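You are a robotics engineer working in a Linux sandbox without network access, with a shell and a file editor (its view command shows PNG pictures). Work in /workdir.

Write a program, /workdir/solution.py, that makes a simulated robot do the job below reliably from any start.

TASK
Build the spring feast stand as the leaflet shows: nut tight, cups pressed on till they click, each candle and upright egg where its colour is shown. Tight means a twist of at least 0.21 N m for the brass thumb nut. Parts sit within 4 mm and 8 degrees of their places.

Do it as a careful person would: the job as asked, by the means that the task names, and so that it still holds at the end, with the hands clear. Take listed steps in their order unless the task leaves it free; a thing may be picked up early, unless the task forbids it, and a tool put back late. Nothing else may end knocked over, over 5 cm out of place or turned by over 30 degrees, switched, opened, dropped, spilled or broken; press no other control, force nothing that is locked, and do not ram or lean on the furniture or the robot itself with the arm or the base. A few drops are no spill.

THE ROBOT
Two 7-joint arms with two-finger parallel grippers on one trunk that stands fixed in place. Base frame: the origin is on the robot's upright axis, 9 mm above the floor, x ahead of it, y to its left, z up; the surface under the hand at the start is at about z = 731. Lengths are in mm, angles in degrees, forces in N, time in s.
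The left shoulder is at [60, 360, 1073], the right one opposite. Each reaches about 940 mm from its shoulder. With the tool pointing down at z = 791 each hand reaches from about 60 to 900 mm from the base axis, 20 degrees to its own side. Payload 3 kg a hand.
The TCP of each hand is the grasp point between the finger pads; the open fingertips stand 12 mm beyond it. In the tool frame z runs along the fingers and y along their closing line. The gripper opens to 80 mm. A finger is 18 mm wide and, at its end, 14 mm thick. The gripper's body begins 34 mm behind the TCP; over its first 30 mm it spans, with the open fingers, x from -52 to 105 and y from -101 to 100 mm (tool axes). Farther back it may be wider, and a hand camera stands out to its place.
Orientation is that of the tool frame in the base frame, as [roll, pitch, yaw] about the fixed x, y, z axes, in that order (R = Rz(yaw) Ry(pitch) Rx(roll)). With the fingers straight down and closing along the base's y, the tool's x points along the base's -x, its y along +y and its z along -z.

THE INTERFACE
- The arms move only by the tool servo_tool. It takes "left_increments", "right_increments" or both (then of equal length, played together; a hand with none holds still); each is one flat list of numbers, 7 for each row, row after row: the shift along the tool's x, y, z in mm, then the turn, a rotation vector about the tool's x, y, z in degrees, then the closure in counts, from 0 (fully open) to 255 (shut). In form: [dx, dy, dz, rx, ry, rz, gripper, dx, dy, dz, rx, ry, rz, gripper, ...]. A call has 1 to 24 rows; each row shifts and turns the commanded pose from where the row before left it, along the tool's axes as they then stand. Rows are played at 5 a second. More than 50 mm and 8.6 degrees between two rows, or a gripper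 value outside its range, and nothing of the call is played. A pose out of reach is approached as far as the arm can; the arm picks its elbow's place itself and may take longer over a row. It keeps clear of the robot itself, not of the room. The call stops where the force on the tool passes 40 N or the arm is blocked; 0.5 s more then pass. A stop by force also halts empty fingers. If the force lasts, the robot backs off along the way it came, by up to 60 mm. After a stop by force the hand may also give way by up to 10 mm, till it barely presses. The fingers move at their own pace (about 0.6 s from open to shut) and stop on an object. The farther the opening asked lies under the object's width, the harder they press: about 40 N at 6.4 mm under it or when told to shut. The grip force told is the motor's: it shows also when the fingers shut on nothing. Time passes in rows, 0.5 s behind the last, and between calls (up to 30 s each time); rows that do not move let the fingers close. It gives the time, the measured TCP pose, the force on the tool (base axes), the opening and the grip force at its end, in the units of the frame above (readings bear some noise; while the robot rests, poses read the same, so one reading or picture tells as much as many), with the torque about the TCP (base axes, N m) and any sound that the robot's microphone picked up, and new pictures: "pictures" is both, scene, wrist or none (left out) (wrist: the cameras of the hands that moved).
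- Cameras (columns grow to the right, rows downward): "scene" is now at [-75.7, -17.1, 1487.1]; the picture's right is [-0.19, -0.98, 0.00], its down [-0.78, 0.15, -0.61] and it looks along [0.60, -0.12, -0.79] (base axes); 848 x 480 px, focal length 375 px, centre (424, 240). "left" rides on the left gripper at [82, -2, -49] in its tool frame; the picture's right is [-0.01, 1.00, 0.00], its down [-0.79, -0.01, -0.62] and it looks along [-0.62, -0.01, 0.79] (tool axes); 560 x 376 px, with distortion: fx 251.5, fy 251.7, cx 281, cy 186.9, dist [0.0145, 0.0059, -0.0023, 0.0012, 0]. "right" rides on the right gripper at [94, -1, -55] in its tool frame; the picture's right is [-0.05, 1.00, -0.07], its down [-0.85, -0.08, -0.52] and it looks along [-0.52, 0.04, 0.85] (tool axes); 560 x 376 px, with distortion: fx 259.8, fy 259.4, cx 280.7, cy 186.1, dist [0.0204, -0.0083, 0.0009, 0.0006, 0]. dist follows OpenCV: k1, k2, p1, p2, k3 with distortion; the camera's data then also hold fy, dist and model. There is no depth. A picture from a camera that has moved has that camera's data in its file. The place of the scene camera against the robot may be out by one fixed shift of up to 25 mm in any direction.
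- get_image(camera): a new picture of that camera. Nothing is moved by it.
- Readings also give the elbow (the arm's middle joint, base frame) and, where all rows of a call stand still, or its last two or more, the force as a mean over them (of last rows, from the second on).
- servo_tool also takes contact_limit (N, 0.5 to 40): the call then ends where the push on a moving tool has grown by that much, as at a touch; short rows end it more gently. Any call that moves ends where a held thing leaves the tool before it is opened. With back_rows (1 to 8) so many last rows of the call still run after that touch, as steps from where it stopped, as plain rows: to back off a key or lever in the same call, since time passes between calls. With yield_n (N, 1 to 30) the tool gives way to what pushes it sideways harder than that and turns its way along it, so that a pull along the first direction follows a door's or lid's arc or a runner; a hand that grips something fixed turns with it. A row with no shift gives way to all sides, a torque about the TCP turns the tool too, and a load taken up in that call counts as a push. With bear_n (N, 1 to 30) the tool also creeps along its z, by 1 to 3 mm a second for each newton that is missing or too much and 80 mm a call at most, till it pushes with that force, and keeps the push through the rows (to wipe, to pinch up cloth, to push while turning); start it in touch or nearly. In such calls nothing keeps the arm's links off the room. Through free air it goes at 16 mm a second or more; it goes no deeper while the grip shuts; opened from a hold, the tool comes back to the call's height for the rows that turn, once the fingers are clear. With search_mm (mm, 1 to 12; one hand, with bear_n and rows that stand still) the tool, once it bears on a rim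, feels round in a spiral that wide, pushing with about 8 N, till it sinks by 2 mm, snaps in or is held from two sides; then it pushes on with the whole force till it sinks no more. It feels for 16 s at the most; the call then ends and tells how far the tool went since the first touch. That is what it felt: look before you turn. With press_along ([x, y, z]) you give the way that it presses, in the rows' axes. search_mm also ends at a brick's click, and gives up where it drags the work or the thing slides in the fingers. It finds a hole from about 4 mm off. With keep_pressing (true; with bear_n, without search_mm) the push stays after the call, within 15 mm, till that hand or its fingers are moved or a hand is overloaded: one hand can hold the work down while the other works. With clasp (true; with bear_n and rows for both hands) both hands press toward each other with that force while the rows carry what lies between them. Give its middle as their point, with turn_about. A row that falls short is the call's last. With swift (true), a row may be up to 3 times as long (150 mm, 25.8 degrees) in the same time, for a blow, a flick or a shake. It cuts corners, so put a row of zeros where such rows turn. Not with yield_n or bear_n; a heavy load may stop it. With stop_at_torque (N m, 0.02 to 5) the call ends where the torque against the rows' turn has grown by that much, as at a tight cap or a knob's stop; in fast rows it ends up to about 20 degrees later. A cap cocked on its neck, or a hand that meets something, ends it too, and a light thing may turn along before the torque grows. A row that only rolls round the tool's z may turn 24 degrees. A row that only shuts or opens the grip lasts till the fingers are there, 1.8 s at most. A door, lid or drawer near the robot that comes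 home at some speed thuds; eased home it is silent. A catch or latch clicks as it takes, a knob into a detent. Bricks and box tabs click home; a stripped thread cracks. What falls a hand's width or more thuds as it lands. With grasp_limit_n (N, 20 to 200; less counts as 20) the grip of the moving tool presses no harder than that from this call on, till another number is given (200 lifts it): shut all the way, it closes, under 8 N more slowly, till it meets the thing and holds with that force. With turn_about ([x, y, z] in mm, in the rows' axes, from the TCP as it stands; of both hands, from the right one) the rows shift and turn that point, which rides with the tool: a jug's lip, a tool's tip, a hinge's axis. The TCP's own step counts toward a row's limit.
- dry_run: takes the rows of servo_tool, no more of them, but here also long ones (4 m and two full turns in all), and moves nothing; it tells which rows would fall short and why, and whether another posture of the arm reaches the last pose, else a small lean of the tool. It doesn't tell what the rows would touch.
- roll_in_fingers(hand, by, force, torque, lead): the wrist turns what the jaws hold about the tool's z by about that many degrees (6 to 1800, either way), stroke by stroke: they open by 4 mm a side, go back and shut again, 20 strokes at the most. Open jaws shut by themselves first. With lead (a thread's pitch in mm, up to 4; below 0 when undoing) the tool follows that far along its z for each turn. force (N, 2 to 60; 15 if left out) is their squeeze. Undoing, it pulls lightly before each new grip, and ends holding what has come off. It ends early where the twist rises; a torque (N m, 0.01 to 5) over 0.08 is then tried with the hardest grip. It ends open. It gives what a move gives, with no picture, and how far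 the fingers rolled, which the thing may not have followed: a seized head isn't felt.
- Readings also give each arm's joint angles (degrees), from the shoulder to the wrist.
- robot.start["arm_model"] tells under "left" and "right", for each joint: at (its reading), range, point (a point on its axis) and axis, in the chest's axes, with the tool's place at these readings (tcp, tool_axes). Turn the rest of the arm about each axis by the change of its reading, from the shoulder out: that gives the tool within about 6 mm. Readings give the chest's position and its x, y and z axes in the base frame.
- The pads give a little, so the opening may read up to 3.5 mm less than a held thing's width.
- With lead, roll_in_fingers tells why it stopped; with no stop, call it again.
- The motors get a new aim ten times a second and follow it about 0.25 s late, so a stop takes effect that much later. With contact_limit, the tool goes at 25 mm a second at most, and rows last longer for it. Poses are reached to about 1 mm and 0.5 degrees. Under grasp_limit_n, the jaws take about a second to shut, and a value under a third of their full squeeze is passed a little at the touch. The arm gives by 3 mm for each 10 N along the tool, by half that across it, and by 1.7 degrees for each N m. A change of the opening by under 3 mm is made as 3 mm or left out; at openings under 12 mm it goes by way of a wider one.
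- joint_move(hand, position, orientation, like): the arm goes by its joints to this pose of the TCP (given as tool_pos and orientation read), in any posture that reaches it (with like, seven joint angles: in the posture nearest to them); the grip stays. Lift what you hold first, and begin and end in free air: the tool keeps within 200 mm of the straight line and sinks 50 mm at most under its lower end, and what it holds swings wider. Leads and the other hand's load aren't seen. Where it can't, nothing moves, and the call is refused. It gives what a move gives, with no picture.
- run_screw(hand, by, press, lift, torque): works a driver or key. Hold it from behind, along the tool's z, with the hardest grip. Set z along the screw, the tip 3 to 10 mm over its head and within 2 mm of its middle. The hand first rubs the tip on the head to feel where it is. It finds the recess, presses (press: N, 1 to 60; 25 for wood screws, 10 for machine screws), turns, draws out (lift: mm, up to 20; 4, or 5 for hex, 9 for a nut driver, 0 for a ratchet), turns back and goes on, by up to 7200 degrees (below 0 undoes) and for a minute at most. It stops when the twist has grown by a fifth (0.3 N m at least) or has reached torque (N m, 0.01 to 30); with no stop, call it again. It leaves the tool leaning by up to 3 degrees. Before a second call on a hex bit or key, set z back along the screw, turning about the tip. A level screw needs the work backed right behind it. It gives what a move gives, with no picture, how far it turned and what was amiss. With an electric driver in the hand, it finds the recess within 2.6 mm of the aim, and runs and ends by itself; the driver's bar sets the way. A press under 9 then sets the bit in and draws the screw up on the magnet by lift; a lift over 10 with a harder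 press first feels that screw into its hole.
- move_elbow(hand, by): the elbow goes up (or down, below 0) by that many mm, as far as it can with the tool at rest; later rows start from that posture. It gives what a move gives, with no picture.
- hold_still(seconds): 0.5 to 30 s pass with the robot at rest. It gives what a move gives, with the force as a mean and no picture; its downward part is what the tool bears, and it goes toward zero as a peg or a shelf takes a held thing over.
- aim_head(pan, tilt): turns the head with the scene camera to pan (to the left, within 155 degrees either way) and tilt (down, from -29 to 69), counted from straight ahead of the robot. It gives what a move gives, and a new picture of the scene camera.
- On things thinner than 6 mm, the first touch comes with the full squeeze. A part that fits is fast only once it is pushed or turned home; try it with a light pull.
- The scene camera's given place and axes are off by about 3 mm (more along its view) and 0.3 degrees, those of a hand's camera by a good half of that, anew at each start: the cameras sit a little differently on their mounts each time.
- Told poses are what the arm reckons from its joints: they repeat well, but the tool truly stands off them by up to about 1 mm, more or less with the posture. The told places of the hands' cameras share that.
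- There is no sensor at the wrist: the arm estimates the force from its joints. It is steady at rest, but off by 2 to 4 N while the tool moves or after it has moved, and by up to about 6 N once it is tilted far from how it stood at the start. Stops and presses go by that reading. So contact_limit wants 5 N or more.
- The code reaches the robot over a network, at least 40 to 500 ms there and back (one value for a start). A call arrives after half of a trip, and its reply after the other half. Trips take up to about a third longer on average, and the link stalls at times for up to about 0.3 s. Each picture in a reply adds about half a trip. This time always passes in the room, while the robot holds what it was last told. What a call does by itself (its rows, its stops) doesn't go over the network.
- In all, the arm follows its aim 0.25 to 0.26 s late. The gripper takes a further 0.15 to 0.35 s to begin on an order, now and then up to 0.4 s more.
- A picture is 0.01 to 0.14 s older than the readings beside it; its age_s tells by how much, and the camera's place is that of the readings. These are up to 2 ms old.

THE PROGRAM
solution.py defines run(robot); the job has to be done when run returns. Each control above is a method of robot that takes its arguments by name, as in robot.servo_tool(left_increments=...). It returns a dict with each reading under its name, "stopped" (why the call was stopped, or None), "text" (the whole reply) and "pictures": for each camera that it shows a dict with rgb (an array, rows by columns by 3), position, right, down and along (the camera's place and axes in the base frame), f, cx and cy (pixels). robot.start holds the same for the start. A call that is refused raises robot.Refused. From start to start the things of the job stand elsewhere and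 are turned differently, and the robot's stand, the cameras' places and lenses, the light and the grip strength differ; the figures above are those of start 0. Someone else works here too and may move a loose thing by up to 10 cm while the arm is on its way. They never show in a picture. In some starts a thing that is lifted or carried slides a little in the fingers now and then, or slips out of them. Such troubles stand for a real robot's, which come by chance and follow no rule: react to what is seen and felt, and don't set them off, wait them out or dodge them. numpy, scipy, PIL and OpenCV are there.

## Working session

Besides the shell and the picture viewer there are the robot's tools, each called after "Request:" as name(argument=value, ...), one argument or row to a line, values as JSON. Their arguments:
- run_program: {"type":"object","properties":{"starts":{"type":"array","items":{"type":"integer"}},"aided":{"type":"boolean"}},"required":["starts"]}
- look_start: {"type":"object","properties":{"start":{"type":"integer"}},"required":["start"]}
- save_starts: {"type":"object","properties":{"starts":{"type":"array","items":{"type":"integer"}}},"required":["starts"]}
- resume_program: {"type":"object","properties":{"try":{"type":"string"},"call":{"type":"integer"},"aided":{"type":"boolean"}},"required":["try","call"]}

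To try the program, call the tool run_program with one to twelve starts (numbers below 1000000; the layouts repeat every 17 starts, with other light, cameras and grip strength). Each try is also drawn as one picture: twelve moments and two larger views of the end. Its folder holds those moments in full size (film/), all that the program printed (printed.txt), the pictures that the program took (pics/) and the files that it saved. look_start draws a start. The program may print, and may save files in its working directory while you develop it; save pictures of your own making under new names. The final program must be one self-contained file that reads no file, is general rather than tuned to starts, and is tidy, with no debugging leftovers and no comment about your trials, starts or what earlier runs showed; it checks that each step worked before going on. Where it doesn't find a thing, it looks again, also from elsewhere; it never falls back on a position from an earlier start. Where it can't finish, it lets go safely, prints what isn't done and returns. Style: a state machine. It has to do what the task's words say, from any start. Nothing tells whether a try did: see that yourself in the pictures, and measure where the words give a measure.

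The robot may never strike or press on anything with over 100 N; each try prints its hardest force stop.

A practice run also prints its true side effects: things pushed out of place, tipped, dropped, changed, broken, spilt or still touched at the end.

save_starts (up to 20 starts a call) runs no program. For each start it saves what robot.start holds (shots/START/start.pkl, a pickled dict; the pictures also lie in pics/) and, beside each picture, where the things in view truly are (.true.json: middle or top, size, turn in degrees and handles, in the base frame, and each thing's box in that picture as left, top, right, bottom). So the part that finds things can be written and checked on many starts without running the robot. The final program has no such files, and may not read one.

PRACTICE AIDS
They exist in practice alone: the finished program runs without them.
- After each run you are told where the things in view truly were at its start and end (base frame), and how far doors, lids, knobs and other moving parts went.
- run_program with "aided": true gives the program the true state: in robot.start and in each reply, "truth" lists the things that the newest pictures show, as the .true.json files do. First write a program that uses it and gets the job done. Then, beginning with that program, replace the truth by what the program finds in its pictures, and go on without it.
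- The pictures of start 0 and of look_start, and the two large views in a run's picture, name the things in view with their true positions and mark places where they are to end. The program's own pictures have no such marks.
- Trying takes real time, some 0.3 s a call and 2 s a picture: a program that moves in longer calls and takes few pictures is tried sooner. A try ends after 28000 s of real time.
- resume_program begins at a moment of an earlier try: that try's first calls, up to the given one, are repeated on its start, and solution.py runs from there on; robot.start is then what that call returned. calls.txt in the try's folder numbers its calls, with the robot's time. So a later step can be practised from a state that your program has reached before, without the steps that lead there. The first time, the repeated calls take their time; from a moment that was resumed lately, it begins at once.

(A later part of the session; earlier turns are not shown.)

```bash
cd /workdir && sed -n 165,440p src/g_job.py
```

```text
    def ease_off(self):
        """Lifts the tool till it no longer presses."""
        for _ in range(3):
            push = self.hand.force[2] - self.rest_force[2]
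            if push > 4:
                self.hand.move(self.hand.aim.shifted(0.45 * (push - 1) * Z), pace=0.1)

    def track_stand(self, views):
        """Follows the stand in the views; if it isn't there, looks for it from higher up."""
        scene = self.scene
        if not scene.track_stand(views):
            views = self.overlook()
            if not scene.track_stand(views):
                fit = find_stand(views)
                if fit.support > 0.3:
                    scene.move_stand(Pose([*fit.pose.p[:2], scene.stand.pose.p[2]], fit.pose.R))
                raise Trouble("the stand is not where it was")

    def close_in(self, tool):
        if self.creep(tool, GUARD) > 3:
            self.bumps.append(tool)
            raise Trouble("the hand met something on its way to the part")

    def take(self, thing, tool, width):
        """Reaches for the part from just before it, and shuts the fingers on it."""
        hand = self.hand
        self.rest_force = hand.force
        self.close_in(tool)
        self.ease_off()
        hold = tool.inverse @ thing.pose
        hand.grip(0, grasp_limit_n=SQUEEZE[thing.kind])
        if abs(hand.width - width) > 4.5 or hand.width < 1:
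            self.bumps.append(tool)
            raise Trouble("the fingers missed the part")
        beside = hand.pose.local(tool.p) * (1, 0, 1)  # along the closing line, the pads centre the part
        hand.load, hand.hold, hand.held_width = thing, hold.shifted(beside), hand.width
        self.gripped, self.misses = hand.look(at_load=True), 0

    def let_go(self, hand, back=40):
        """Opens the fingers and draws them back off the part."""
        hand.load = None
        hand.grip(hand.held_width + NARROW_SPARE)
        hand.move(hand.aim @ Pose(-back * Z), pace=0.15)

    # ---- states

    def survey(self):
        height = max(SURVEY_HEIGHT, *(hand.pose.p[2] for hand in self.hands))
        for hand in self.hands:
            hand.move(Pose([*hand.pose.p[:2], height], DOWN), pace=0.7)
        for hand in sorted(self.hands, key=lambda hand: -hand.side * hand.pose.p[1]):
            hand.move(Pose([450, 370 * hand.side, height], DOWN), pace=0.7)
        views = []
        for hand in self.hands:
            pictures = []
            for x, y, pitch in SURVEY:
                lean = angle(hand.mount.R[:, 2], Z) - pitch + 4 * self.troubles
                hand.move(Pose([x, y * hand.side, height], turn(Y, lean) @ DOWN))
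                pictures.append(hand.picture())
            hand.calibrate(pictures)
            views += [hand.view(picture) for picture in pictures]
        scene = Scene(views)
        if scene.stand.quality < 0.4 or scene.leaflet.quality < 0.75:
            raise Trouble("the stand or the leaflet was not found")
        scene.detect(views)
        scene.fittings = find_fittings(views, scene.table, scene.things())
        self.scene = scene
        return State.READ_LEAFLET

    def read_leaflet(self):
        """Reads the colours from close by, and measures the stand there."""
        scene, stand, leaflet = self.scene, self.scene.stand, self.scene.leaflet
        self.use(self.hand_for(leaflet.pose.p - 50 * Y))
        view, = self.observe(leaflet.pose(circle(PLAN_RADIUS - 6, 0, 8)), [leaflet], count=1, distance=190)
        eggs = read_colours(view, leaflet, RING_PLACES)
        candles = read_colours(view, leaflet, [(SOCKET_CIRCLE + ARM_REACH) * R[:, 0] for R in QUARTERS])
        if not (eggs and candles):
            raise Trouble("the leaflet's colours are unclear")
        views = self.observe(stand.pose(circle(100, 10, 8)), [stand], count=3, distance=270)
        fit = fit_shape(stand.shape, stand.pose, views, scene.things(stand), (5, 5, 5, 0.001, 0.001, 3), stretch=0.02)
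        scene.rescale(fit.pose, fit.scale)
        self.seats, self.troubles = leaflet_steps(scene.scale, eggs, candles), 0
        return State.CHOOSE

    def places(self):
        """The poses in which the next part may go on the stand."""
        seats = [seat for seat in self.seats if str(seat) == str(self.seat) and (seat is self.seat or not seat.thing)]
        return [place for seat in seats for place in self.places_at(seat, seat.pose(self.scene.stand))]

    def places_at(self, seat, pose):
        """An egg that lay on its side may first go into its ring at a slant, to be righted from there."""
        slants = [by for by in (35, -35, 50, -50) if seat.kind == "egg" and self.toppled]
        return [Place(same.turned(turn(same.R[:, 1], slant), same(EGG_WAIST * Z)), seat, 2 * abs(slant))
                for same in same_poses(seat.kind, pose) for slant in (0, *slants)]

    def choose(self):
        """Takes up the leaflet's next step, with the part that is the easiest to get at."""
        for seat in self.seats if self.scene.jolted else ():
            seat.done &= seat.kind not in FREE_STANDING
        self.scene.jolted = False
        self.seat = next((seat for seat in self.seats if not seat.done), None)
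        if not self.seat:
            return State.INSPECT
        self.rounds += 1
        if self.rounds > MOST_ROUNDS:
            return State.FINISH
        if self.seat.thing:
            return State.VERIFY
        wanted = sum(str(seat) == str(self.seat) and not seat.thing for seat in self.seats)
        candidates = self.scene.named(self.seat)[:wanted]
        if not candidates:
            return State.SEARCH
        costs = {}
        for thing in candidates if len(candidates) > 1 else ():
            hand = self.hand_for(thing.centre)
            option = self.planner(thing, hand.other, hand=hand).transfer(thing, self.places())
            costs[thing] = option.cost if option else math.inf
            if costs[thing] < 35:
                break
        self.thing = min(costs, key=costs.get, default=candidates[0])
        return State.LOCATE

    def search(self):
        """Looks over the table from nearer by till the wanted part shows up, first where it may have been mistaken."""
        scene = self.scene
        spots = scene.table(vec(*itertools.product((-90, 110, 310), (-480, -240, 0, 240, 480), [20])))
        here = flat(self.hand.pose.p) + (scene.z + 20) * Z
        colours = {alike for colour in shape_of(self.seat.kind, self.seat.colour).colours for alike in ALIKE.get(colour, ["brass"])}
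        open_seats = [str(seat) for seat in self.seats if not seat.thing]
        mistaken = [thing.centre for thing in scene.loose
                    if thing in scene.named(thing)[open_seats.count(str(thing)):] and colours & set(thing.shape.colours)]
        for spot in mistaken + sorted([here, *spots], key=lambda spot: norm(spot - here)):
            if not scene.leaflet.shape.contains(scene.leaflet.pose.local(spot)):
                self.use(self.hand_for(spot))
                scene.review(self.observe(circle(100, 0, 8, spot), scene.things(scene.leaflet), distance=280), self.seat)
                if scene.named(self.seat):
                    return State.CHOOSE
        self.troubles += 3
        raise Trouble("the part is nowhere to be seen")

    def locate(self):
        """Measures the part and its neighbours from close by."""
        scene, last_seen = self.scene, self.thing.centre
        self.use(self.hand_for(last_seen))
        views = self.observe(self.thing.pose(self.thing.shape.core[:12]), [self.thing])
        if norm(flat(last_seen - scene.stand.pose.p)) < TRAY_RADIUS:
            self.track_stand(views)
        scene.review(views, self.thing)
        near = [thing for thing in scene.named(self.thing) if norm(thing.centre - last_seen) < 30]
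        if not near:
            raise Trouble("the part is not where it was")
        self.thing = near[0]
        if self.thing.quality < 0.48 - 0.02 * self.troubles:
            scene.loose.remove(self.thing)
            raise Trouble("the part can't be made out")
        if self.on_rod(self.thing):
            self.thing.pose = Pose(self.thing.centre - self.thing.shape.centre)
        return State.PLAN

    def on_rod(self, thing):
        return thing.kind == "nut" and norm(flat(thing.centre - self.scene.stand.pose.p)) < 6

    def plan(self):
        """Finds a way to get the part to its seat: with one hand, through both, or else by making room first."""
        self.toppled = self.thing.pose.tilt > 60
        scene, thing, places = self.scene, self.thing, self.places()
        self.use(self.hand)
        hands = [hand for hand in (self.hand, self.hand.other)
                 if hand is self.hand or hand.side * (thing.centre - scene.stand.pose.p)[1] > -200]

        def seat_it(hand):
            makeshift = thing.kind == "egg" and self.toppled
            return self.planner(thing, hand.other, hand=hand).transfer(thing, places, makeshift)

        def pass_it(hand):
            return thing.pose.tilt > 30 and thing.kind != "egg" and self.planner(thing, hand.other, hand=hand).relay(
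                thing, self.planner(thing, hand, hand=hand.other).seating_grasps(thing, places))

        def move_it(hand, part=thing, *gone):
            planner = self.planner(part, hand.other, *gone, hand=hand)
            return planner.transfer(part, planner.free_places(part, {0, part.rest}), makeshift=True)

        def push_it(hand):
            return thing in scene.loose and self.planner(thing, hand.other, hand=hand).push(thing)

        neighbours = sorted((t for t in scene.loose if 0 < norm(t.centre - thing.centre) < 140),
                            key=lambda t: norm(t.centre - thing.centre) - t.centre[2])
        ways = [(seat_it, thing, State.ALIGN), (pass_it, thing, State.HAND_OVER), (move_it, thing, State.SET_ASIDE)]
        ways += [(lambda hand, part=part: move_it(hand, thing, part) and move_it(hand, part), part, State.SET_ASIDE)
                 for part in neighbours[:3]]
        for (way, part, errand), hand in itertools.product([*ways, (push_it, thing, None)], hands):
            self.option = way(hand)
            if self.option:
                self.thing, self.errand = part, errand
                self.use(hand)
                return State.PICK if errand else State.PUSH
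        raise Trouble("there is no room to take the part")

    def reach(self):
        """Brings the hand just before the part, and makes sure that it is still there."""
        hand, thing = self.hand, self.thing
        hand.grip(self.option.width + self.option.spare)
        self.travel(self.option.rows)
        view, others = hand.look(), self.scene.things(thing)
        if view.sees(thing.pose(thing.shape.core), others).mean() > 0.3:
            now = refit(thing, [view], others, slack=(3, 3, 0.1, 1, 1, 3))
            shift = flat(now.centre - thing.centre) * (now.quality > 0.2)
            if norm(shift) > 4 or now.quality <= 0.2 and thing in self.scene.loose:
                raise Trouble("the part is not where it was")
            shift *= ramp(now.quality, 0.3, 0.5) * (0.4 + 0.6 * ramp(norm(shift), 1.5, 3))  # a small one is mostly noise
            thing.pose, self.option.tool = thing.pose.shifted(shift), self.option.tool.shifted(shift)

    def push(self):
        self.reach()
        hand, tool, stroke = self.hand, self.option.tool, self.option.stroke
        self.close_in(tool)
        left = self.creep(tool.shifted(stroke), TOUCH)
        self.thing.pose = self.thing.pose.shifted(stroke - left * unit(stroke))
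        behind = hand.aim.shifted(-4 * unit(stroke))
        hand.move(behind, behind @ Pose(-50 * Z), pace=0.15)
        return State.CHOOSE

    def pick(self):
        self.reach()
        self.take(self.thing, self.option.tool, self.option.width)
        if self.thing is self.seat.thing:
            self.unseat()
        self.scene.loose.remove(self.thing)
        if self.on_rod(self.thing):
            high = self.thing.pose.p[2] > self.seat.pose(self.scene.stand).p[2] + 5
            if not high or self.creep(self.hand.aim.shifted(8 * Z), TOUCH) > 1:  # it has taken the thread already
                return State.TIGHTEN
        self.hand.move(self.hand.aim.shifted(50 * Z), pace=0.15)
        return self.errand

    def unseat(self):
        self.scene.built.remove(self.seat.thing)
        self.scene.loose.append(self.seat.thing)
        self.seat.thing = None

    def hand_over(self):
        """Passes a part that lay on its side to the other hand, which takes it from its top."""
        giver, taker, thing = self.hand, self.hand.other, self.hand.load
        self.use(giver)
        giving, taking = self.planner(taker), self.planner(giver, hand=taker)
        grasp = giving.second_grasp(Grasp(0.0, giver.hold.inverse, giver.held_width), taking.seating_grasps(thing, self.places()))
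        self.travel(grasp and giving.meeting(taking, grasp))
        self.measure_hold()
        self.hand, views = taker, []
        taker.grip(grasp.width + NARROW_SPARE)
        before = thing.pose @ grasp.tool @ Pose(-(grasp.hover + 30) * Z)
        self.travel(self.planner().route(before, [thing.pose @ grasp.tool]))
        for aside in (45, -45, 0):
            rows = self.planner().line(before @ Pose(aside * Y))
            if rows:
                self.travel(rows)
                views.append(taker.look())
        seen = refit(thing, views, [(fingers_shape(round(giver.width)), giver.pose)], slack=(2, 2, 2, 4, 4, 4))
        if seen.quality < 0.25:
            raise Trouble("the part is not in the hand as expected")
        thing.pose, giver.hold, tool = seen.pose, giver.pose.inverse @ seen.pose, seen.pose @ grasp.tool
        self.travel(self.planner().line(tool @ Pose(-(grasp.hover + 10) * Z)))
        self.take(thing, tool, grasp.width)
        self.errand = State.ALIGN
        self.let_go(giver, 100)
        self.gripped = taker.look(at_load=True)
        return State.ALIGN

    def plan_put(self, places, hover):
        grasp = Grasp(0.0, self.hand.hold.inverse, self.hand.held_width, hover)
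        self.option = self.planner().best_option(places, grasp, (NARROW_SPARE,))
        if not self.option:
            raise Trouble("there is no room to put the part down")

    def set_aside(self):
        hand, thing = self.hand, self.hand.load
```

```bash
cd /workdir && cat src/e_scene.py
```

```text
# ---------------------------------------------------------------- the room


@dataclass(eq=False)
class Thing:
    kind: str
    colour: str
    shape: Shape
    pose: Pose
    quality: float = 1.0  # how well it fits the pictures, from 0 to 1
    evidence: float = 0.0  # grows with that and with the length of the edges that it explains

    def __iter__(self):
        return iter((self.shape, self.pose))

    def __str__(self):
        return f"{self.colour} {self.kind}" if self.colour else self.kind

    @property
    def centre(self):
        return self.pose(self.shape.centre)

    def share_in(self, other):
        return other.shape.contains(other.pose.local(self.pose(self.shape.core))).mean()

    @property
    def rest(self):
        """The number of the way of resting that is nearest to its pose."""
        ways = [Pose(R=turn(rest)) for rest, _ in RESTS[self.kind]]
        return int(np.argmin([angle(way.R[2], self.pose.R[2]) if self.kind == "arm" else abs(way.tilt - self.pose.tilt)
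                              for way in ways]))


def find_stand(views):
    """The fit of the stand, turned as its white star tells."""
    grid = np.mgrid[150:950:6.0, -550:550:6.0, 745:746]
    spots = grid.reshape(3, -1).T
    copper = np.float32(consensus(views, "copper", spots)).reshape(grid.shape[1:3])
    disc = np.float32(cv2.getStructuringElement(cv2.MORPH_ELLIPSE, (41, 41)))
    fit = Fit(Pose(spots[cv2.filter2D(copper, -1, disc).argmax()] - 8 * Z), 0.0, 0)
    yaws = np.arange(0, 360, 2.0)
    for reaches in ((16, 10, 6), (8, 5, 3, 2, 2)):
        ring = fit.pose.p + fit.scale * circle(STAR_CIRCLE, TRAY_FLOOR, len(yaws)) * (-1, -1, 1)
        white = consensus(views, "white", ring)
        yaw = yaws[np.argmax(sum(np.roll(white, k) for k in range(-3, 4)))]
        fit = fit_shape(shape_of("stand"), level(fit.pose.p, yaw), views, (), (20, 20, 20, 0.01, 0.01, 5), reaches,
                        stretch=0.05)
    return fit


def find_table(views, stand):
    """A frame along the table's edges, and where they lie in it: the low and the high x and y."""
    cell = 4.0
    grid = np.mgrid[-450:800:cell, -900:900:cell, 0:1]
    spots = grid.reshape(3, -1).T
    slope, count = np.zeros((len(spots), 2)), np.zeros((len(spots), 1))
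    for view in views:
        seen = view.sees(stand.p + spots)[:, None]
        grey = np.log(sample(view.rgb, view.project(stand.p + spots)).mean(1) + 10).reshape(grid.shape[1:3])
        slope += seen * np.reshape(np.gradient(grey), (2, -1)).T.clip(-0.04, 0.04)
        count += seen
    slope /= np.maximum(count, 1)

    def edges(yaw):
        R = turn(Z, yaw)[:2, :2]
        places, rises = spots[:, :2] @ R, slope @ R
        for axis, first, last in ((0, -320, -130), (1, -850, -500), (0, 450, 750), (1, 500, 850)):
            along = np.abs(places[:, 1 - axis] - 150 * axis) < (600, 320)[axis]
            strip = along & (places[:, axis] > first) & (places[:, axis] < last)
            bins = ((places[strip, axis] - first) / cell).astype(int)
            step = np.convolve(np.bincount(bins, -np.sign(last) * rises[strip, axis]), np.ones(3), "same")
            yield step.max(), first + cell * (step.argmax() + 0.5)

    best = max(np.arange(-15, 15.1, 0.5), key=lambda yaw: sum(strength for strength, _ in edges(yaw)))
    return level(stand.p, best), np.reshape([place for _, place in edges(best)], (2, 2))


PAGE_LEAN, PLAN_RADIUS, PLAN_UP_PAGE = 28.5, 34.0, 46.0
BOARD_THICKNESS = 8.0


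def leaflet_shape():
    """The sheet and its prop, in the frame of the picture that shows the stand from above."""
    page = rectangle(-340, 88, -PLAN_UP_PAGE, 258, 1)
    back = vec(0, math.sin(math.radians(PAGE_LEAN)), -math.cos(math.radians(PAGE_LEAN)))
    return Shape([Solid(np.vstack([page, page[:2] + 230 * back]), "white")], spacing=10.0)


def find_leaflet(views, stand, table):
    """The frame of the leaflet's picture from above (y up the page), and how well it matches."""
    cell = 3.0
    grid = np.mgrid[-150:330:cell, 0:105:cell, 0:1]
    spots = grid.reshape(3, -1).T
    coarse = np.mgrid[-190:190:6.0, 30:240:6.0, 0:1].reshape(3, -1).T
    inks = []
    for view in views:  # the print is the only fine pattern of colour above the table
        chroma = np.ptp(view.rgb, axis=2) / (view.rgb.max(2) + 40)
        detail = (cv2.GaussianBlur(chroma, (0, 0), 1.2) - cv2.GaussianBlur(chroma, (0, 0), 5)).clip(-0.05, 0.05)
        detail[cv2.dilate(view.silhouette([stand]) | view.covered, np.ones((9, 9))) > 0] = 0
        inks.append(np.pad(10 * detail[1:-1, 1:-1], 1))

    def page(yaw, distance):
        return table @ Pose(distance * X, turn(Z, yaw - 90) @ turn(X, 90 - PAGE_LEAN))

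    def disagreement(plane):
        ink = np.array([sample(image, view.project(page(*plane)(coarse))) for view, image in zip(views, inks)])
        return np.sum(ink ** 2) - np.sum(ink.sum(0) ** 2)

    guess = vec(*min(itertools.product(range(-33, 34, 3), range(130, 350, 7)), key=disagreement))
    sheet = page(*minimize(disagreement, guess, method="Nelder-Mead", tol=0.05,
                           options={"initial_simplex": guess + 2 * np.eye(3, 2)}).x)
    paper = np.float32(consensus(views, "white", sheet(spots), [stand])).reshape(grid.shape[1:3])
    radius = cell * norm(np.mgrid[-15:16, -15:16], axis=0)
    inner, outer = radius < PLAN_RADIUS - 2, np.abs(radius - PLAN_RADIUS - 7) < 4
    match = cv2.filter2D(paper, -1, outer / outer.sum() - inner / inner.sum()).ravel()
    match *= np.abs(spots[:, 1] - PLAN_UP_PAGE) < 12
    best = np.argmax(match + spots[:, 0] / 1500)  # it is the last picture of the bottom row
    return sheet @ Pose(spots[best]), match[best]


def read_colours(view, leaflet, places):
    """The colours that the picture from above shows at four places of the stand, or None if unclear."""
    disc = Shape([lathe([(PLAN_RADIUS, -0.1), (PLAN_RADIUS, 0)], "copper", 48)])
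    fit = fit_shape(disc, leaflet.pose, [view], (), (4, 4, 4, 1, 1, 0.01), frame=leaflet.pose)
    tints, likeness = unit(vec(*(TINTS[colour] for colour in COLOURS))), []
    for place in places:
        dot = fit.pose(circle(1.2, 0, 8, turn(Z, 90) @ flat(place) * PLAN_RADIUS / TRAY_RADIUS))
        likeness.append(tints @ unit(sample(view.rgb, view.project(dot)).mean(0)))
    ranked = sorted((np.trace(vec(*likeness)[:, order]), order) for order in itertools.permutations(range(4)))
    clear = fit.support > 0.6 and ranked[-1][0] > max(3.6, ranked[-2][0] + 0.04)
    return [COLOURS[k] for k in ranked[-1][1]] if clear else None


def find_fittings(views, table, others):
    """Points on the wooden boards and on their holders, which show by their dark holes."""
    grid = np.mgrid[-230:330:3.0, -660:660:3.0, BOARD_THICKNESS:BOARD_THICKNESS + 1]
    spots = table(grid.reshape(3, -1).T)
    wood = np.uint8(consensus(views, "wood", spots, others) > 0.5).reshape(grid.shape[1:3])
    wood = cv2.morphologyEx(wood, cv2.MORPH_OPEN, np.ones((7, 7)))
    for outline in cv2.findContours(wood, cv2.RETR_EXTERNAL, cv2.CHAIN_APPROX_SIMPLE)[0]:
        cv2.fillConvexPoly(wood, cv2.convexHull(outline), 1)
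    on_board = cv2.dilate(wood, np.ones((3, 3))).ravel() > 0
    dark = np.zeros(wood.shape, np.float32)
    dark.ravel()[on_board] = consensus(views, "dark", spots[on_board] + 16 * Z, others)
    parts = cKDTree(np.vstack([pose(shape.cloud)[:, :2] for shape, pose in others]))
    dark.ravel()[parts.query(spots[:, :2], distance_upper_bound=10)[0] < 10] = 0
    holes = (dark > 0.25) & (dark == cv2.dilate(dark, np.ones((15, 15))))
    holder = lathe([(14, 0), (14, 19)], "wood", 12).surface(5.0)
    return np.vstack([thin(spots[on_board], 5.0), *(hole + holder for hole in spots[holes.ravel()])])


# ---------------------------------------------------------------- loose things

PARTS = [("hub", None, 1), ("arm", None, 4), ("dish", None, 1), ("nut", None, 1), ("cup", None, 4), ("pot", None, 1),
         *((kind, colour, 1) for kind in ("egg", "candle") for colour in COLOURS)]
# The ways in which a part can rest, as rotation vectors, each with the period of its look in yaw.
RESTS = {
    "egg": [(ORIGIN, 0), (90 * Y, 360)],
    "candle": [(ORIGIN, 0), (90 * Y, 360)],
    "pot": [(ORIGIN, 0), (90 * Y, 360)],
    "cup": [(ORIGIN, 0), (49 * Y, 360), (115 * Y, 360), (180 * Y, 0)],
    "nut": [(ORIGIN, 0), (90 * Y, 360), (180 * Y, 0)],
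    "hub": [(ORIGIN, 90), (90 * Y, 180)],
    "dish": [(ORIGIN, 0)],
    "arm": [(6 * Y, 360), (85 * X, 360), (-85 * X, 360)],
}
ALIKE = {"brass": ("brass", "yellow"), "red": ("red", "copper"), "copper": ("copper", "red", "brass"),
         "walnut": ("walnut", "copper", "red", "brass"), "green": ("green",), "blue": ("blue",)}
GOOD_ENOUGH = 0.35


def colour_match(shape, pose, views, others=(), shifts=ORIGIN, points=None):
    """The share of the shape's colours where the views should show them, for each of the small shifts."""
    core, total, count = pose(shape.core[:points]), 0, 0
    for view in views:
        uv = view.project(shifts[..., None, :] + core)
        seen = view.sees(core, [*others, *((part, pose) for part in shape.pale_parts)]) & view.inside(uv)
        total += np.sum(seen * np.max([sample(view.likeness(c), uv) for c in shape.colours], axis=0), axis=-1)
        count += np.sum(seen, axis=-1)
    return total / np.maximum(count, 10)


def best_views(views, point, radius, others, most=4):
    """The views that show the most of a ball."""
    ball = point + np.vstack([circle(radius, 0, 8), circle(radius / 2, radius / 2, 4)])
    worth = [view.sees(ball, others).mean() ** 2 * view.zoom(point) for view in views]
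    return [views[k] for k in np.argsort(worth)[::-1][:most] if worth[k] > max(0.3 * max(worth), 0.05)]


def refit(thing, views, others, **options):
    """The thing as fitted anew to the views, judged by its edges and its colour."""
    fit = fit_shape(thing.shape, thing.pose, views, others, **options)
    match = colour_match(thing.shape, fit.pose, views, others)
    quality = fit.support * float(ramp(match, 0.1, 0.65) * ramp(fit.length, 20, 60))
    return replace(thing, pose=fit.pose, quality=quality, evidence=quality ** 2 * fit.length)


def resting(shape, R, foot):
    """The pose in which the shape, turned by R, stands over this point."""
    return Pose(foot - flat(R @ shape.centre) - (shape.vertices @ R[2]).min() * Z, R)


def likely_poses(shape, rest, period, spot, views, z):
    """Resting poses near the spot that the colours speak for."""
    reach = 0.6 * shape.radius + 6
    offsets = np.mgrid[-reach:reach:13j, -reach:reach:13j, 0:1].reshape(3, -1).T
    scored = []
    for yaw in np.arange(0, max(period, 1), 10):
        pose = resting(shape, turn(Z, yaw) @ turn(rest), flat(spot) + z * Z)
        match = colour_match(shape, pose, views, shifts=offsets, points=30)
        scored.append((match.max(), yaw, pose.shifted(offsets[match > 0.97 * match.max() - 1e-9].mean(0))))
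    scored.sort(reverse=True)
    chosen = {}
    for match, yaw, pose in scored:
        if match > max(0.3, 0.75 * scored[0][0]) and all(abs(wrap(yaw - other, period)) > 15 + period / 40 for other in chosen):
            chosen[yaw] = pose
    return list(chosen.values())


def propped(thing):
    """The thing in all the slanted poses that it might have if it leans on something."""
    for tilt, yaw in itertools.product((18, 40, 65), range(0, 360, 45)):
        R = turn(turn(Z, yaw)[:, 0], tilt) @ (thing.pose.R if thing.kind in ("arm", "hub") else np.eye(3))
        yield replace(thing, pose=Pose(thing.centre - R @ thing.shape.centre, R))


class Scene:
    """What is known of the table and of the things on it."""

    def __init__(self, views):
        fit = find_stand(views)
        self.scale = fit.scale
        self.stand = self.thing("stand", None, fit.pose, fit.support)
        self.table, self.bounds = find_table(views, fit.pose)
        self.leaflet = Thing("leaflet", None, leaflet_shape(), *find_leaflet(views, self.stand, self.table))
        self.loose, self.built, self.fittings = [], [], np.zeros((0, 3))
        self.jolted = False  # whether the stand has been shifted so far that what stands on it has to be looked at again

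    def thing(self, kind, colour, pose, quality=1.0):
        return Thing(kind, colour, shape_of(kind, colour, self.scale), pose, quality)

    @property
    def z(self):
        return self.table.p[2]

    def things(self, *but):
        return [t for t in (self.stand, self.leaflet, *self.built, *self.loose) if t not in but]

    def room(self, points, front=0.0):
        """How far inside the table's outline the points are, with the front edge moved out by that much."""
        xy = self.table.local(points)[..., :2]
        return np.minimum(xy - self.bounds[0] + (front, 0), self.bounds[1] - xy).min(-1)

    def rescale(self, pose, factor):
        self.scale *= factor
        self.stand.pose, self.table.p[2] = pose, pose.p[2]
        for thing in (self.stand, *self.loose):
            thing.shape = shape_of(thing.kind, thing.colour, self.scale)

    def move_stand(self, pose):
        move, self.stand.pose = pose @ self.stand.pose.inverse, pose
        for thing in self.built:
            thing.pose = move @ thing.pose
        if norm(move(pose.p) - pose.p) > 8:  # what was seen there meanwhile was the stand itself
            self.jolted = True
            self.loose = [thing for thing in self.loose if norm(flat(thing.centre - pose.p)) > self.scale * TRAY_RADIUS]

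    def track_stand(self, views):
        """Follows the stand, which is light and may have been shifted. Tells whether it was seen."""
        stand, eggs = self.stand, [thing for thing in self.built if thing.kind == "egg"]
        for reaches in ((8, 5, 3, 2), (40, 25, 15, 8, 5, 3, 2)):
            fit = fit_shape(stand.shape, stand.pose, views, self.things(stand, *eggs), (5, 5, 0.01, 0.001, 0.001, 1),
                            reaches, riders=eggs)
            if fit.support > 0.4:
                self.move_stand(fit.pose)
                return True
        return False

    def floor(self, point):
        """The height of what a thing at this point would come to rest on: the mounted dish, or the table."""
        for dish in (thing for thing in self.built if thing.kind == "dish"):
            if norm(flat(point - dish.pose.p)) < DISH_RADIUS and point[2] > dish.pose.p[2]:
                return dish.pose.p[2] + DISH_FLOOR
        return self.z

    def guesses(self, colour, pixel, floor, view, views, usual):
        """Parts of the colour that may lie at the pixel, resting in the usual way or in the others."""
        for kind, tint, _ in PARTS:
            shape = shape_of(kind, tint, self.scale)
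            if colour in shape.colours or (colour, tint) == ("brass", "yellow"):
                for rest, period in RESTS[kind][:1] if usual else RESTS[kind][1:]:
                    spot = view.on_level(pixel, floor + 4 + 0.6 * np.ptp(shape.vertices @ turn(rest)[2]))
                    for pose in likely_poses(shape, rest, period, spot, views, floor + 4):
                        yield self.thing(kind, tint, pose)

    def settle(self, thing, views, others, reaches=(6, 4, 3, 2)):
        """Fits a loose thing; where it could not be resting, it counts for nothing."""
        tip = 10 if thing.kind == "arm" or thing.pose.tilt > 10 else 2
        thing = refit(thing, views, others, slack=(10, 10, 3, tip, tip, 20), reaches=reaches)
        if thing.kind != "arm" and thing.pose.tilt < (12 if thing.kind in ("egg", "candle") else 4) and len(reaches) > 2:
            upright = replace(thing, pose=thing.pose.turned(turn(swing(thing.pose.R[:, 2], Z)), thing.centre))
            thing = refit(upright, views, others, slack=(3, 3, 1, 0.001, 0.001, 3), reaches=(2,))
        foot = thing.pose(thing.shape.vertices)[:, 2].min() - self.floor(thing.centre)
        printed = self.leaflet.shape.contains(self.leaflet.pose.local(thing.centre), 4)
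        mounted = any(other.kind == thing.kind and norm(other.centre - thing.centre) < 15 for other in self.built)
        possible = -7 < foot < 20 and self.room(thing.centre) > 0 and not printed and not mounted
        return thing if possible else replace(thing, quality=0.0, evidence=0.0)

    def identify(self, colour, blob, view, views):
        """The part that best explains a patch of colour in the view, or None."""
        def cover(thing):
            return cv2.dilate(view.silhouette([thing]), np.ones((3, 3)))[blob[:, 1], blob[:, 0]].mean()

        def worth(thing):
            return thing.evidence * cover(thing) * (1.3 if thing.pose.tilt < (30 if thing.kind == "arm" else 10) else 1)

        pixel, others, best = np.median(blob, axis=0), self.things(), []
        floor = self.floor(view.on_level(pixel, self.z + ROD_TOP))
        views = best_views(views, view.on_level(pixel, floor + 28), 25, others)
        for how in ("usual", "unusual", "propped") if views else ():
            if how != "propped":
                guesses = self.guesses(colour, pixel, floor, view, views, how == "usual")
            else:
                guesses = [guess for thing in best if thing.evidence > 10 for guess in propped(thing)]
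            rough = [self.settle(guess, views[:2], others, (9, 4)) for guess in guesses]
            best += [self.settle(thing, views, others) for thing in sorted(rough, key=worth)[-4:]]
            best = sorted(best, key=worth)[-1:]
            if best and best[0].quality > 0.65 and cover(best[0]) > 0.9:
                break
        return best[0] if best and cover(best[0]) > 0.3 else None

    def detect(self, views, colours=ALIKE):
        """Adds the parts that the views show besides the known ones."""
        for colour, alike in colours.items():
            masks = [view.silhouette(self.things(), alike) | view.covered for view in views]
            blobs = [(blob, view) for view, mask in zip(views, masks) for blob in view.blobs(colour, mask)]
            new = []
            for blob, view in sorted(blobs, key=lambda item: -len(item[0])):
                blob = blob[cv2.dilate(view.silhouette(new), np.ones((7, 7)))[blob[:, 1], blob[:, 0]] == 0]
                if len(blob) < 25:
                    continue
                spot = view.on_level(np.median(blob, axis=0), self.z + 28)
                if (len(blob) < 120 * view.zoom(spot) ** 2 or self.room(spot) < -10
                        or not view.sees(spot[None], [self.leaflet])[0]):
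                    continue
                thing = self.identify(colour, blob, view, views)
                if thing and thing.quality > GOOD_ENOUGH:
                    new.append(thing)
                    self.loose.append(thing)
        self.prune()

    def prune(self):
        """Of two things in the same place, only the likelier stays."""
        for weak, strong in itertools.combinations(sorted(self.loose, key=lambda thing: thing.quality), 2):
            hollow = (weak.kind == "dish") != (strong.kind == "dish")
            if weak in self.loose and not hollow and max(weak.share_in(strong), strong.share_in(weak)) > 0.2:
                self.loose.remove(weak)
        self.loose = [thing for thing in self.loose if all(thing.share_in(egg) < 0.2 for egg in self.built if egg.kind == "egg")]

    def named(self, name):
        """The loose things of this colour and kind, the likeliest first."""
        return sorted((thing for thing in self.loose if str(thing) == str(name)),
                      key=lambda thing: 0.15 * (thing.pose.tilt > 30) - thing.quality)

    def review(self, views, sought=None):
        """Brings the loose things up to date with fresh views. Doubtful ones have to hold their own against new guesses."""
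        doubtful = []
        for thing in list(self.loose):
            others, core = self.things(thing), thing.pose(thing.shape.core)
            showing = [view for view in views
                       if thing is sought or view.zoom(thing.centre) > 0.6 and view.sees(core, others).mean() > 0.7]
            if showing:
                fresh = self.settle(thing, showing, others)
                if len(showing) > 1 and fresh.quality > 0.65 and fresh.pose.tilt < 30:
                    thing.pose, thing.quality = fresh.pose, fresh.quality
                elif len(showing) > 1 or fresh.quality < 0.25:
                    self.loose.remove(thing)
                    doubtful += [fresh] if fresh.quality > 0.5 else []
        self.detect(views)
        self.loose += doubtful
        self.prune()
        if sought and sought.colour == "red" and not self.named(sought):
            self.detect(views, {"red": ("red",)})  # it may lie on the copper tray
```

```bash
cd /workdir && cat dev/hook.py; cat mk; cat dev/sum.sh; cat dev/lib.py; cat dev/eggs.py
```

```text
# ================= dev instrumentation
import pickle, time, traceback, builtins
np.set_printoptions(precision=1,suppress=True,linewidth=200)
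_LOG=open('log.txt','w'); _N=[0]; _T0=time.time(); _TR={}; _PICS=[]
def log(*a): builtins.print(*a,file=_LOG,flush=True)
def print(*a): log('!!',*a); str(a[0]).startswith(('Not d','The feast')) and builtins.print(str(a[0])[:40])
def P_(p): return '(%.1f %.1f %.1f)'%tuple(p)
class _Robot:
    def __init__(s,r): s.r=r; s.start=r.start; s.Refused=r.Refused
    def __getattr__(s,name):
        def f(**k):
            _N[0]+=1; r=getattr(s.r,name)(**k); h=k.get('hand') or k.get('camera') or ('left' if 'left_increments' in k else 'right')
            if name=='get_image':
                log('   #%d pic'%_N[0]); r['pictures'][h]['n']=_N[0]; _TR['now']=r.get('truth') or []
            elif name!='dry_run':
                ex={a[:25]:str(b)[:50] for a,b in r.items() if 'allow' not in a and not a.startswith(('left_','right_','chest','head','stopped in','stops so')) and a not in('text','pictures','truth','time_s') and b is not None}
                log('   #%d'%_N[0],h[0],name[:5],len(k.get(h+'_increments',()))//7,*[f'{a[:6]}={b}' for a,b in k.items() if 'incre' not in a and a not in('hand','turn_about','position','orientation','like','keep_pressing')],P_(r[h+'_tool_pos']),'F(%.0f %.0f %.0f)'%tuple(r[h+'_wrist_force']),'M',r[h+'_moment'][2],'w',r[h+'_gripper_width'],'j3 %.0f j7 %.0f'%(r[h+'_joint angles'][2],r[h+'_joint angles'][6]),ex or '')
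            return r
        return f
_vi=View.__init__
def _vinit(s,picture,*a,**k): _vi(s,picture,*a,**k); s.n=picture.get('n')
View.__init__=_vinit
View.__getstate__=lambda s:{**{k:v for k,v in s.__dict__.items() if k not in('raw','rgb','hsv','covered','darkness')},'maps':{}}
Shape.__getstate__=lambda s:{k:v for k,v in s.__dict__.items() if k not in('cloud',)}
Solid.__getstate__=lambda s:{k:v for k,v in s.__dict__.items() if k not in('hull','planes')}
Hand.__getstate__=Builder.__getstate__=lambda s:{k:({a:b for a,b in v.items() if a not in('pictures','rgb')} if k in('readings','lens') else v) for k,v in s.__dict__.items() if k!='robot'}
class _Pk(pickle.Pickler):
    def persistent_id(s,o): return o.__name__ if isinstance(o,type) and globals().get(o.__name__) is o and o.__module__==Pose.__module__ else None
class _Un(pickle.Unpickler):
    def persistent_load(s,n): return globals()[n]
_fs=fit_shape; _FITS=[]; _QUIET=[0]
def fit_shape(shape,pose,views,others=(),*a,**k):
    f=_fs(shape,pose,views,others,*a,**k)
    if not _QUIET[0]:
        F=k.get('frame') or Pose(); _FITS.append((shape,pose,[__import__('copy').copy(v) for v in views],[tuple(o) for o in others],a,k,f))
        for v in _FITS[-1][2]: v.in_front=list(v.in_front)
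        _slim()
        log('  fit%d r%.0f'%(len(_FITS)-1,shape.radius),[v.n for v in views],'d',P_((f.pose.p-pose.p)@F.R),'rot',P_(turn_vector(f.pose.R@pose.R.T)@F.R),'sup %.2f len %.0f'%(f.support,f.length))
    return f
def _quiet(cls,name):
    o=getattr(cls,name)
    def f(*a,**k):
        _QUIET[0]+=1
        try: return o(*a,**k)
        finally: _QUIET[0]-=1
    setattr(cls,name,f)
for _n in('__init__','detect','review'): _quiet(Scene,_n)
for _n in('measure_hold','sight'): _quiet(Builder,_n)
def _keep(t,views,others):
    _FITS.append((t.shape,t.pose,[__import__('copy').copy(v) for v in views],[tuple(o) for o in others],(),{},Fit(t.pose,t.quality,0))); _FITS[-1][5].update(kind=t.kind,colour=t.colour,truth=_TR.get('now'))
    for v in _FITS[-1][2]: v.in_front=list(v.in_front)[:1]
    _slim(); return len(_FITS)-1
def _slim():
    for v in _FITS[-1][2]: v.__dict__=v.__getstate__()
_mh=Builder.measure_hold; _sg=Builder.sight; _rf=refit; _Q=[]
def refit(*a,**k):
    t=_rf(*a,**k); _Q.append(t); del _Q[:-12]; return t
def _mh2(s):
    h=s.hand; T=h.pose; old=h.hold; p0=h.load.pose; ref=s.gripped; del _Q[:]; r=_mh(s); e0=_true(replace(h.load,pose=p0),T.R); h.load.pose=T@h.hold
    log('  hold',h.load,'ref',ref.n,'q',*['%.2f'%t.quality for t in _Q],'prior',e0,*(['SLID',P_(h.hold(h.load.shape.centre)-old(h.load.shape.centre)),'r%.1f'%turn_vector(h.hold.R@old.R.T)[1],'now',_true(h.load,T.R)] if r else [])); return r
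def _sg2(s,seat,views):
    t,ok=_sg(s,seat,views); I=seat.ideal(s.scene.stand); log('  sight',seat,'fit%d'%_keep(t,views,s.scene.things(seat.thing)),ok,'q%.2f off'%t.quality,P_(seat.pose(s.scene.stand).local(t.pose.p)),'ideal',P_(I.local(t.pose.p)),'tilt %.1f'%t.pose.tilt,_true(t)); _FITS[-1][5].update(place=seat.pose(s.scene.stand),released=seat.thing.pose); return t,ok
Builder.measure_hold=_mh2; Builder.sight=_sg2
def _true(t,R=np.eye(3)):
    m=[x for x in _TR.get('now',()) if t.kind in x['name'].replace('candle arm','arm').replace('candle cup','cup').replace('walnut','') and (t.colour or '') in x['name']]
    if not m: return ''
    x=min(m,key=lambda x:norm(x['centre']-t.centre)); return 'err'+P_((t.centre-x['centre'])@R)+' tilt %.0f/%d dyaw %.0f'%(t.pose.tilt,x['tilt'],wrap(t.pose.yaw-x['yaw'],SYMMETRY.get(t.kind,1)))
def _wrap(name):
    o=getattr(Builder,name)
    def f(s):
        if name in('choose','align','recover','inspect','press','tighten','plan','hand_over'):
            with open(f'state{_N[0]:04d}_{name}.pkl','wb') as fh: _Pk(fh).dump(s)
        if globals().get('STOP') and STOP(s,name): return State.END
        log(name.upper(),s.seat or '','#%d t%.0f'%(_N[0],time.time()-_T0)); r=o(s)
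        if name in('plan',): t=s.thing; log('  =',t,P_(t.centre),'tilt %.1f q %.2f'%(t.pose.tilt,t.quality),_true(t),'| %s cost %.0f lean %.0f spin %.0f'%(s.errand and s.errand.name,s.option.cost,180-s.option.tool.tilt,spin_of(s.option.tool.R)) if s.option else '')
        if name=='read_leaflet': log('  stand',P_(s.scene.stand.pose.p),'yaw %.1f scale %.4f'%(s.scene.stand.pose.yaw,s.scene.scale),[x.colour for x in s.seats if x.colour],len(s.scene.loose))
        return r
    setattr(Builder,name,f)
for _s in State:
    if _s is not State.END: _wrap(_s.name.lower())
_ntw=Builder.feel_nut
def _nuttruth(s):
    s.hand.picture(); T=_TR['now']; n=[x for x in T if 'thumb' in x['name']]; t=[x for x in T if 'stand' in x['name']]
    return 'nut yaw %d z %s stand yaw %d at %s'%(wrap(n[0]['yaw']-t[0]['yaw']),n[0]['centre'][2],t[0]['yaw'],t[0]['centre']) if n and t else ''
def _ntw2(s,top):
    r=_ntw(s,top); log('  twist top %.2f over seat %.2f'%(r,r-s.seat.pose(s.scene.stand)(s.scene.scale*NUT_HEIGHT*Z)[2]),_nuttruth(s) if globals().get('NUTT') else ''); return r
Builder.feel_nut=_ntw2
_pl=Hand.play
def _pl2(s,poses,**k):
    j0=j=s.joints; low=abs(j[5]); hi=j[3]
    for p in poses:
        if j is not None: j=s.linkage.solve(j,p)
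        if j is not None: low=min(low,abs(j[5])); hi=max(hi,j[3])
    r=_pl(s,poses,**k)
    if not r['stopped'] and 'bear_n' not in k and (j is None or np.abs(j-s.joints).max()>12): log('  posture from',j0.round(),'pred',None if j is None else j.round(),'real',s.joints.round(),'min j6 %.0f max j4 %.0f rows %d'%(low,hi,len(poses)))
    return r
Hand.play=_pl2
def run(robot):
    R=_Robot(robot)
    try:
        if globals().get('RESUME'):
            import re,json,glob,os
            B=_Un(open(RESUME,'rb')).load(); B.robot=R; rd=dict(robot.start); d=os.path.dirname(RESUME); n,name=re.search(r'state(\d+)_(\w+)\.pkl',RESUME).groups(); _N[0]=int(n)
            for h in B.hands:
                f=sorted(glob.glob('/workdir/runs/*_'+d.split('_')[-1]+f'/pics/000_{h.name}.png'))[0]; h.lens=json.load(open(f[:-4]+'.json')); h.lens['rgb']=cv2.imread(f); h.robot=R; h.readings=rd
            B.hands[0].other,B.hands[1].other=B.hands[::-1]; B.__dict__.setdefault('errand',State.ALIGN); B.__dict__.setdefault('bumps',[]); B.scene.__dict__.setdefault('jolted',False); globals().get('PREP') and PREP(B)
            B.run(State[name.upper()])
        else:
            if robot.start.get('truth'):
                try: R.aim_head(pan=150,tilt=0)
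                except robot.Refused as e: log('!! aim_head',e); _N[0]-=1
            Builder(R).run()
    except Exception: log(traceback.format_exc()); builtins.print(traceback.format_exc()[-500:])
    finally:
        with open('fits.pkl','wb') as fh: _Pk(fh).dump(_FITS)
#!/bin/bash
# ./mk final | ./mk [extra python line]
cd /workdir
if [ "$1" = final ]; then cat src/*.py > solution.py; else cat src/*.py dev/hook.py > solution.py; echo "$1" >> solution.py; fi
python3 -m py_compile solution.py
#!/bin/bash
# dev/sum.sh RUN : troubles per start
cd /workdir; for r in runs/$1_*; do n=${r##*start}; echo "== $n L$((n%17)) calls $(wc -l < $r/calls.txt) jm $(grep -c ' joint ' $r/log.txt) post $(grep -c '^  posture' $r/log.txt) slid $(grep -c SLID $r/log.txt) $(grep -o '^SET_ASIDE\|^PUSH\|^HAND_OVER' $r/log.txt | sort | uniq -c | tr -s ' \n' ' ') $(grep '^  twist' $r/log.txt | tail -1) $(grep -o "'heard': '[^']*'" $r/log.txt | grep -v snap | sort | uniq -c | tr -s ' \n' ' ')"; grep '^!!\|Error' $r/log.txt | grep -v 'aim_head\|is built' | cut -c4-90 | uniq -c | head -${2:-10} | sed 's/^ *//'; done
"""exec all of src/ into this namespace + offline helpers"""
import glob, json, pickle, sys, time, os
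for _f in sorted(glob.glob('/workdir/src/*.py')): exec(compile(open(_f).read(),_f,'exec'))
np.set_printoptions(precision=2,suppress=True,linewidth=200)
def picture(f):
    d=json.load(open(f[:-4]+'.json')); d['rgb']=cv2.imread(f)[...,::-1].copy(); return d
def loadview(f,gain=Tone()):
    d=picture(f); return View(d,camera_pose(d),gain)
def overlay(view,things,others=(),size=300,full=False):
    """crop around things with expected edges drawn (green found / red not); flipped upright"""
    uv=np.vstack([view.project(p(s.vertices)) for s,p in things]).clip(0,view.size)
    c=(uv.min(0)+uv.max(0))/2; h=max((uv.max(0)-uv.min(0)).max()*0.65,15)
    W=H=size
    if full: c=view.size/2; h=c[0]; H=int(size*view.size[1]/view.size[0])
    k=size/(2*h); M=np.array([[-k,0,W/2+k*c[0]],[0,-k,H/2+k*c[1]]])
    im=cv2.warpAffine(np.clip(view.raw*np.float32(view.tone.gain),0,255).astype(np.uint8)[...,::-1],M,(W,H),flags=cv2.INTER_CUBIC)
    for s,p in things:
        P,n,col=expected_edges(view,s,p,[o for o in others if tuple(o)[1] is not p])
        if not len(P): continue
        u=view.project(P); off,cl=find_edges(view,u,n,col,2)
        for q,o,c_ in zip(u@M[:,:2].T+M[:,2],off,cl):
            x,y=int(round(q[0])),int(round(q[1]))
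            if 0<=x<W and 0<=y<H: im[y:y+1+(k>3),x:x+1+(k>3)]=(0,255,0) if abs(o)<1 and c_>0.3 else (255,0,255)
    return im
def sheet(ims,cols,f='v/a.png'):
    h=max(i.shape[0] for i in ims); w=max(i.shape[1] for i in ims)
    M=np.zeros((-(-len(ims)//cols)*h,cols*w,3),np.uint8)
    for k,i in enumerate(ims): M[k//cols*h:k//cols*h+i.shape[0],k%cols*w:k%cols*w+i.shape[1]]=i
    cv2.imwrite(f,M)
def label(im,t):
    cv2.putText(im,t,(3,12),0,0.42,(0,0,0),3); cv2.putText(im,t,(3,12),0,0.42,(255,255,255),1); return im
def survey(n):
    """hands, [(hand,view)], truth for a stored survey"""
    f=sorted(glob.glob(f'/workdir/runs/*_start{n}/survey.pkl'))
    if f: st,pics,truth=pickle.load(open(f[-1],'rb'))
    else:
        st=pickle.load(open(f'/workdir/shots/{n}/start.pkl','rb')); truth=pickle.load(open(f'/workdir/runs/004_start{n}/truth.pkl','rb'))
        pics=[(h,picture(g)) for h in('left','right') for g in sorted(glob.glob(f'/workdir/runs/004_start{n}/pics/*{h}.png'))[1:]]
    H={h:Hand(h,None,st) for h in('left','right')}
    for h in H.values(): h.calibrate([p for k,p in pics if k==h.name]); h.tone=measure_tone([h.view(p) for k,p in pics if k==h.name])
    return H,[H[k].view(p) for k,p in pics],truth
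class _Un(pickle.Unpickler):
    def persistent_load(s,n): return globals()[n]
def unp(f): return _Un(open(f,'rb')).load()
def revive(v,run):
    v.raw=cv2.imread(picfile(run,v.n))[...,::-1].copy(); return v
def picfile(run,n):
    import re
    ns=[int(x) for x in re.findall(r'#(\d+) pic',open(f'/workdir/runs/{run}/log.txt').read())]
    fs=sorted((f for f in glob.glob(f'/workdir/runs/{run}/pics/*.png') if '/000_' not in f),key=lambda f:int(os.path.basename(f).split('_')[0]))
    return fs[ns.index(n)-len(ns)]
def fits(run):
    F=unp(f'/workdir/runs/{run}/fits.pkl')
    for f in F:
        for v in f[2]:
            if v.n: revive(v,run)
    return F
def runview(run,n,B):
    f=picfile(run,n); p=picture(f); h=[h for h in B.hands if h.name in f][0]
    tool=camera_pose(p)@h.told_mount.inverse; v=View(p,tool@h.mount,h.tone); v.n=n; return v
def state(run,n):
    run=run.replace('s','_start') if '_' not in run else run
    fs=[f for f in sorted(glob.glob(f'/workdir/runs/{run}/state*.pkl')) if int(os.path.basename(f)[5:9])>=n]
    B=unp(fs[0]); B.file=fs[0]; rd=B.hands[0].readings
    for h in B.hands:
        f=sorted(glob.glob('/workdir/runs/*_'+run.split('_')[-1]+f'/pics/000_{h.name}.png'))[0]; h.lens=picture(f); h.readings=rd
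    B.hands[0].other,B.hands[1].other=B.hands[::-1]
    B.__dict__.setdefault('toppled',False); B.__dict__.setdefault('bumps',[]); B.scene.__dict__.setdefault('jolted',False); return B
def topmap(scene,c,half=250,size=500,extra=()):
    im=np.full((size,size,3),255,np.uint8); k=size/2/half
    P=np.vstack([scene.fittings]+[p(s.cloud) for s,p in scene.things()]); P=P[np.argsort(P[:,2])]
    col=cv2.applyColorMap(np.uint8(np.clip((P[:,2]-scene.z)*2,0,255))[:,None],cv2.COLORMAP_JET)[:,0]
    for Q,C in [(P,col)]+[(e,np.zeros((len(e),3),int)) for e in extra]:
        for p,q in zip(Q,C): cv2.circle(im,(int(size/2-(p[1]-c[1])*k),int(size/2-(p[0]-c[0])*k)),1,[int(x) for x in q],-1)
    return im
def handview(run,n,B,width=None):
    """view with the fingers masked"""
    import re
    run=run.replace('s','_start') if '_' not in run else run
    f=picfile(run,n); p=picture(f); h=[h for h in B.hands if h.name in f][0]
    if width is None:
        width=[float(w) for k,w in re.findall(r'#(\d+) %s \w+ .* w ([-\d.]+)'%h.name[0],open(f'/workdir/runs/{run}/log.txt').read()) if int(k)<n][-1]
    tool=camera_pose(p)@h.told_mount.inverse; v=View(p,tool@h.mount,h.tone,[(fingers_shape(round(width)),tool)]); v.n=n; return v
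import re,glob,sys,collections
R=[]
for d in sorted(sum((glob.glob(f'runs/{a}_*') for a in sys.argv[1:]),[])):
    L=open(d+'/log.txt').read()
    for m in re.finditer(r'  hold (\w+) egg.*?(?:err\((.*?)\) tilt (\d+)/(\d+).*)?\n(?:  fit.*\n|   #.*\n)*INSERT \w+ egg #(\d+).*\n((?:   #.*\n)+)RELEASE.*\n(?:   #.*\n)+VERIFY.*\n((?:  .*\n)+)',L):
        z=[float(x) for x in re.findall(r' ([\d.]+)\) F',m[6])]; t=re.findall(r'(True|False) q.*tilt (\d+)/(\d+)',m[7])
        if t: R.append((int(t[-1][2]),round(z[-1]-z[-2]+19,1),d[5:].replace('_start','s'),m[5],m[2],m[3],m[4],t[-1][0],t[-1][1]))
print(len(R),sorted(collections.Counter(r[0] for r in R).items())); print(sorted(collections.Counter(round(r[1]) for r in R).items()))
for r in sorted(R):
    if r[0]>5 or r[1]>3 or r[7]=='False': print(*r)
```

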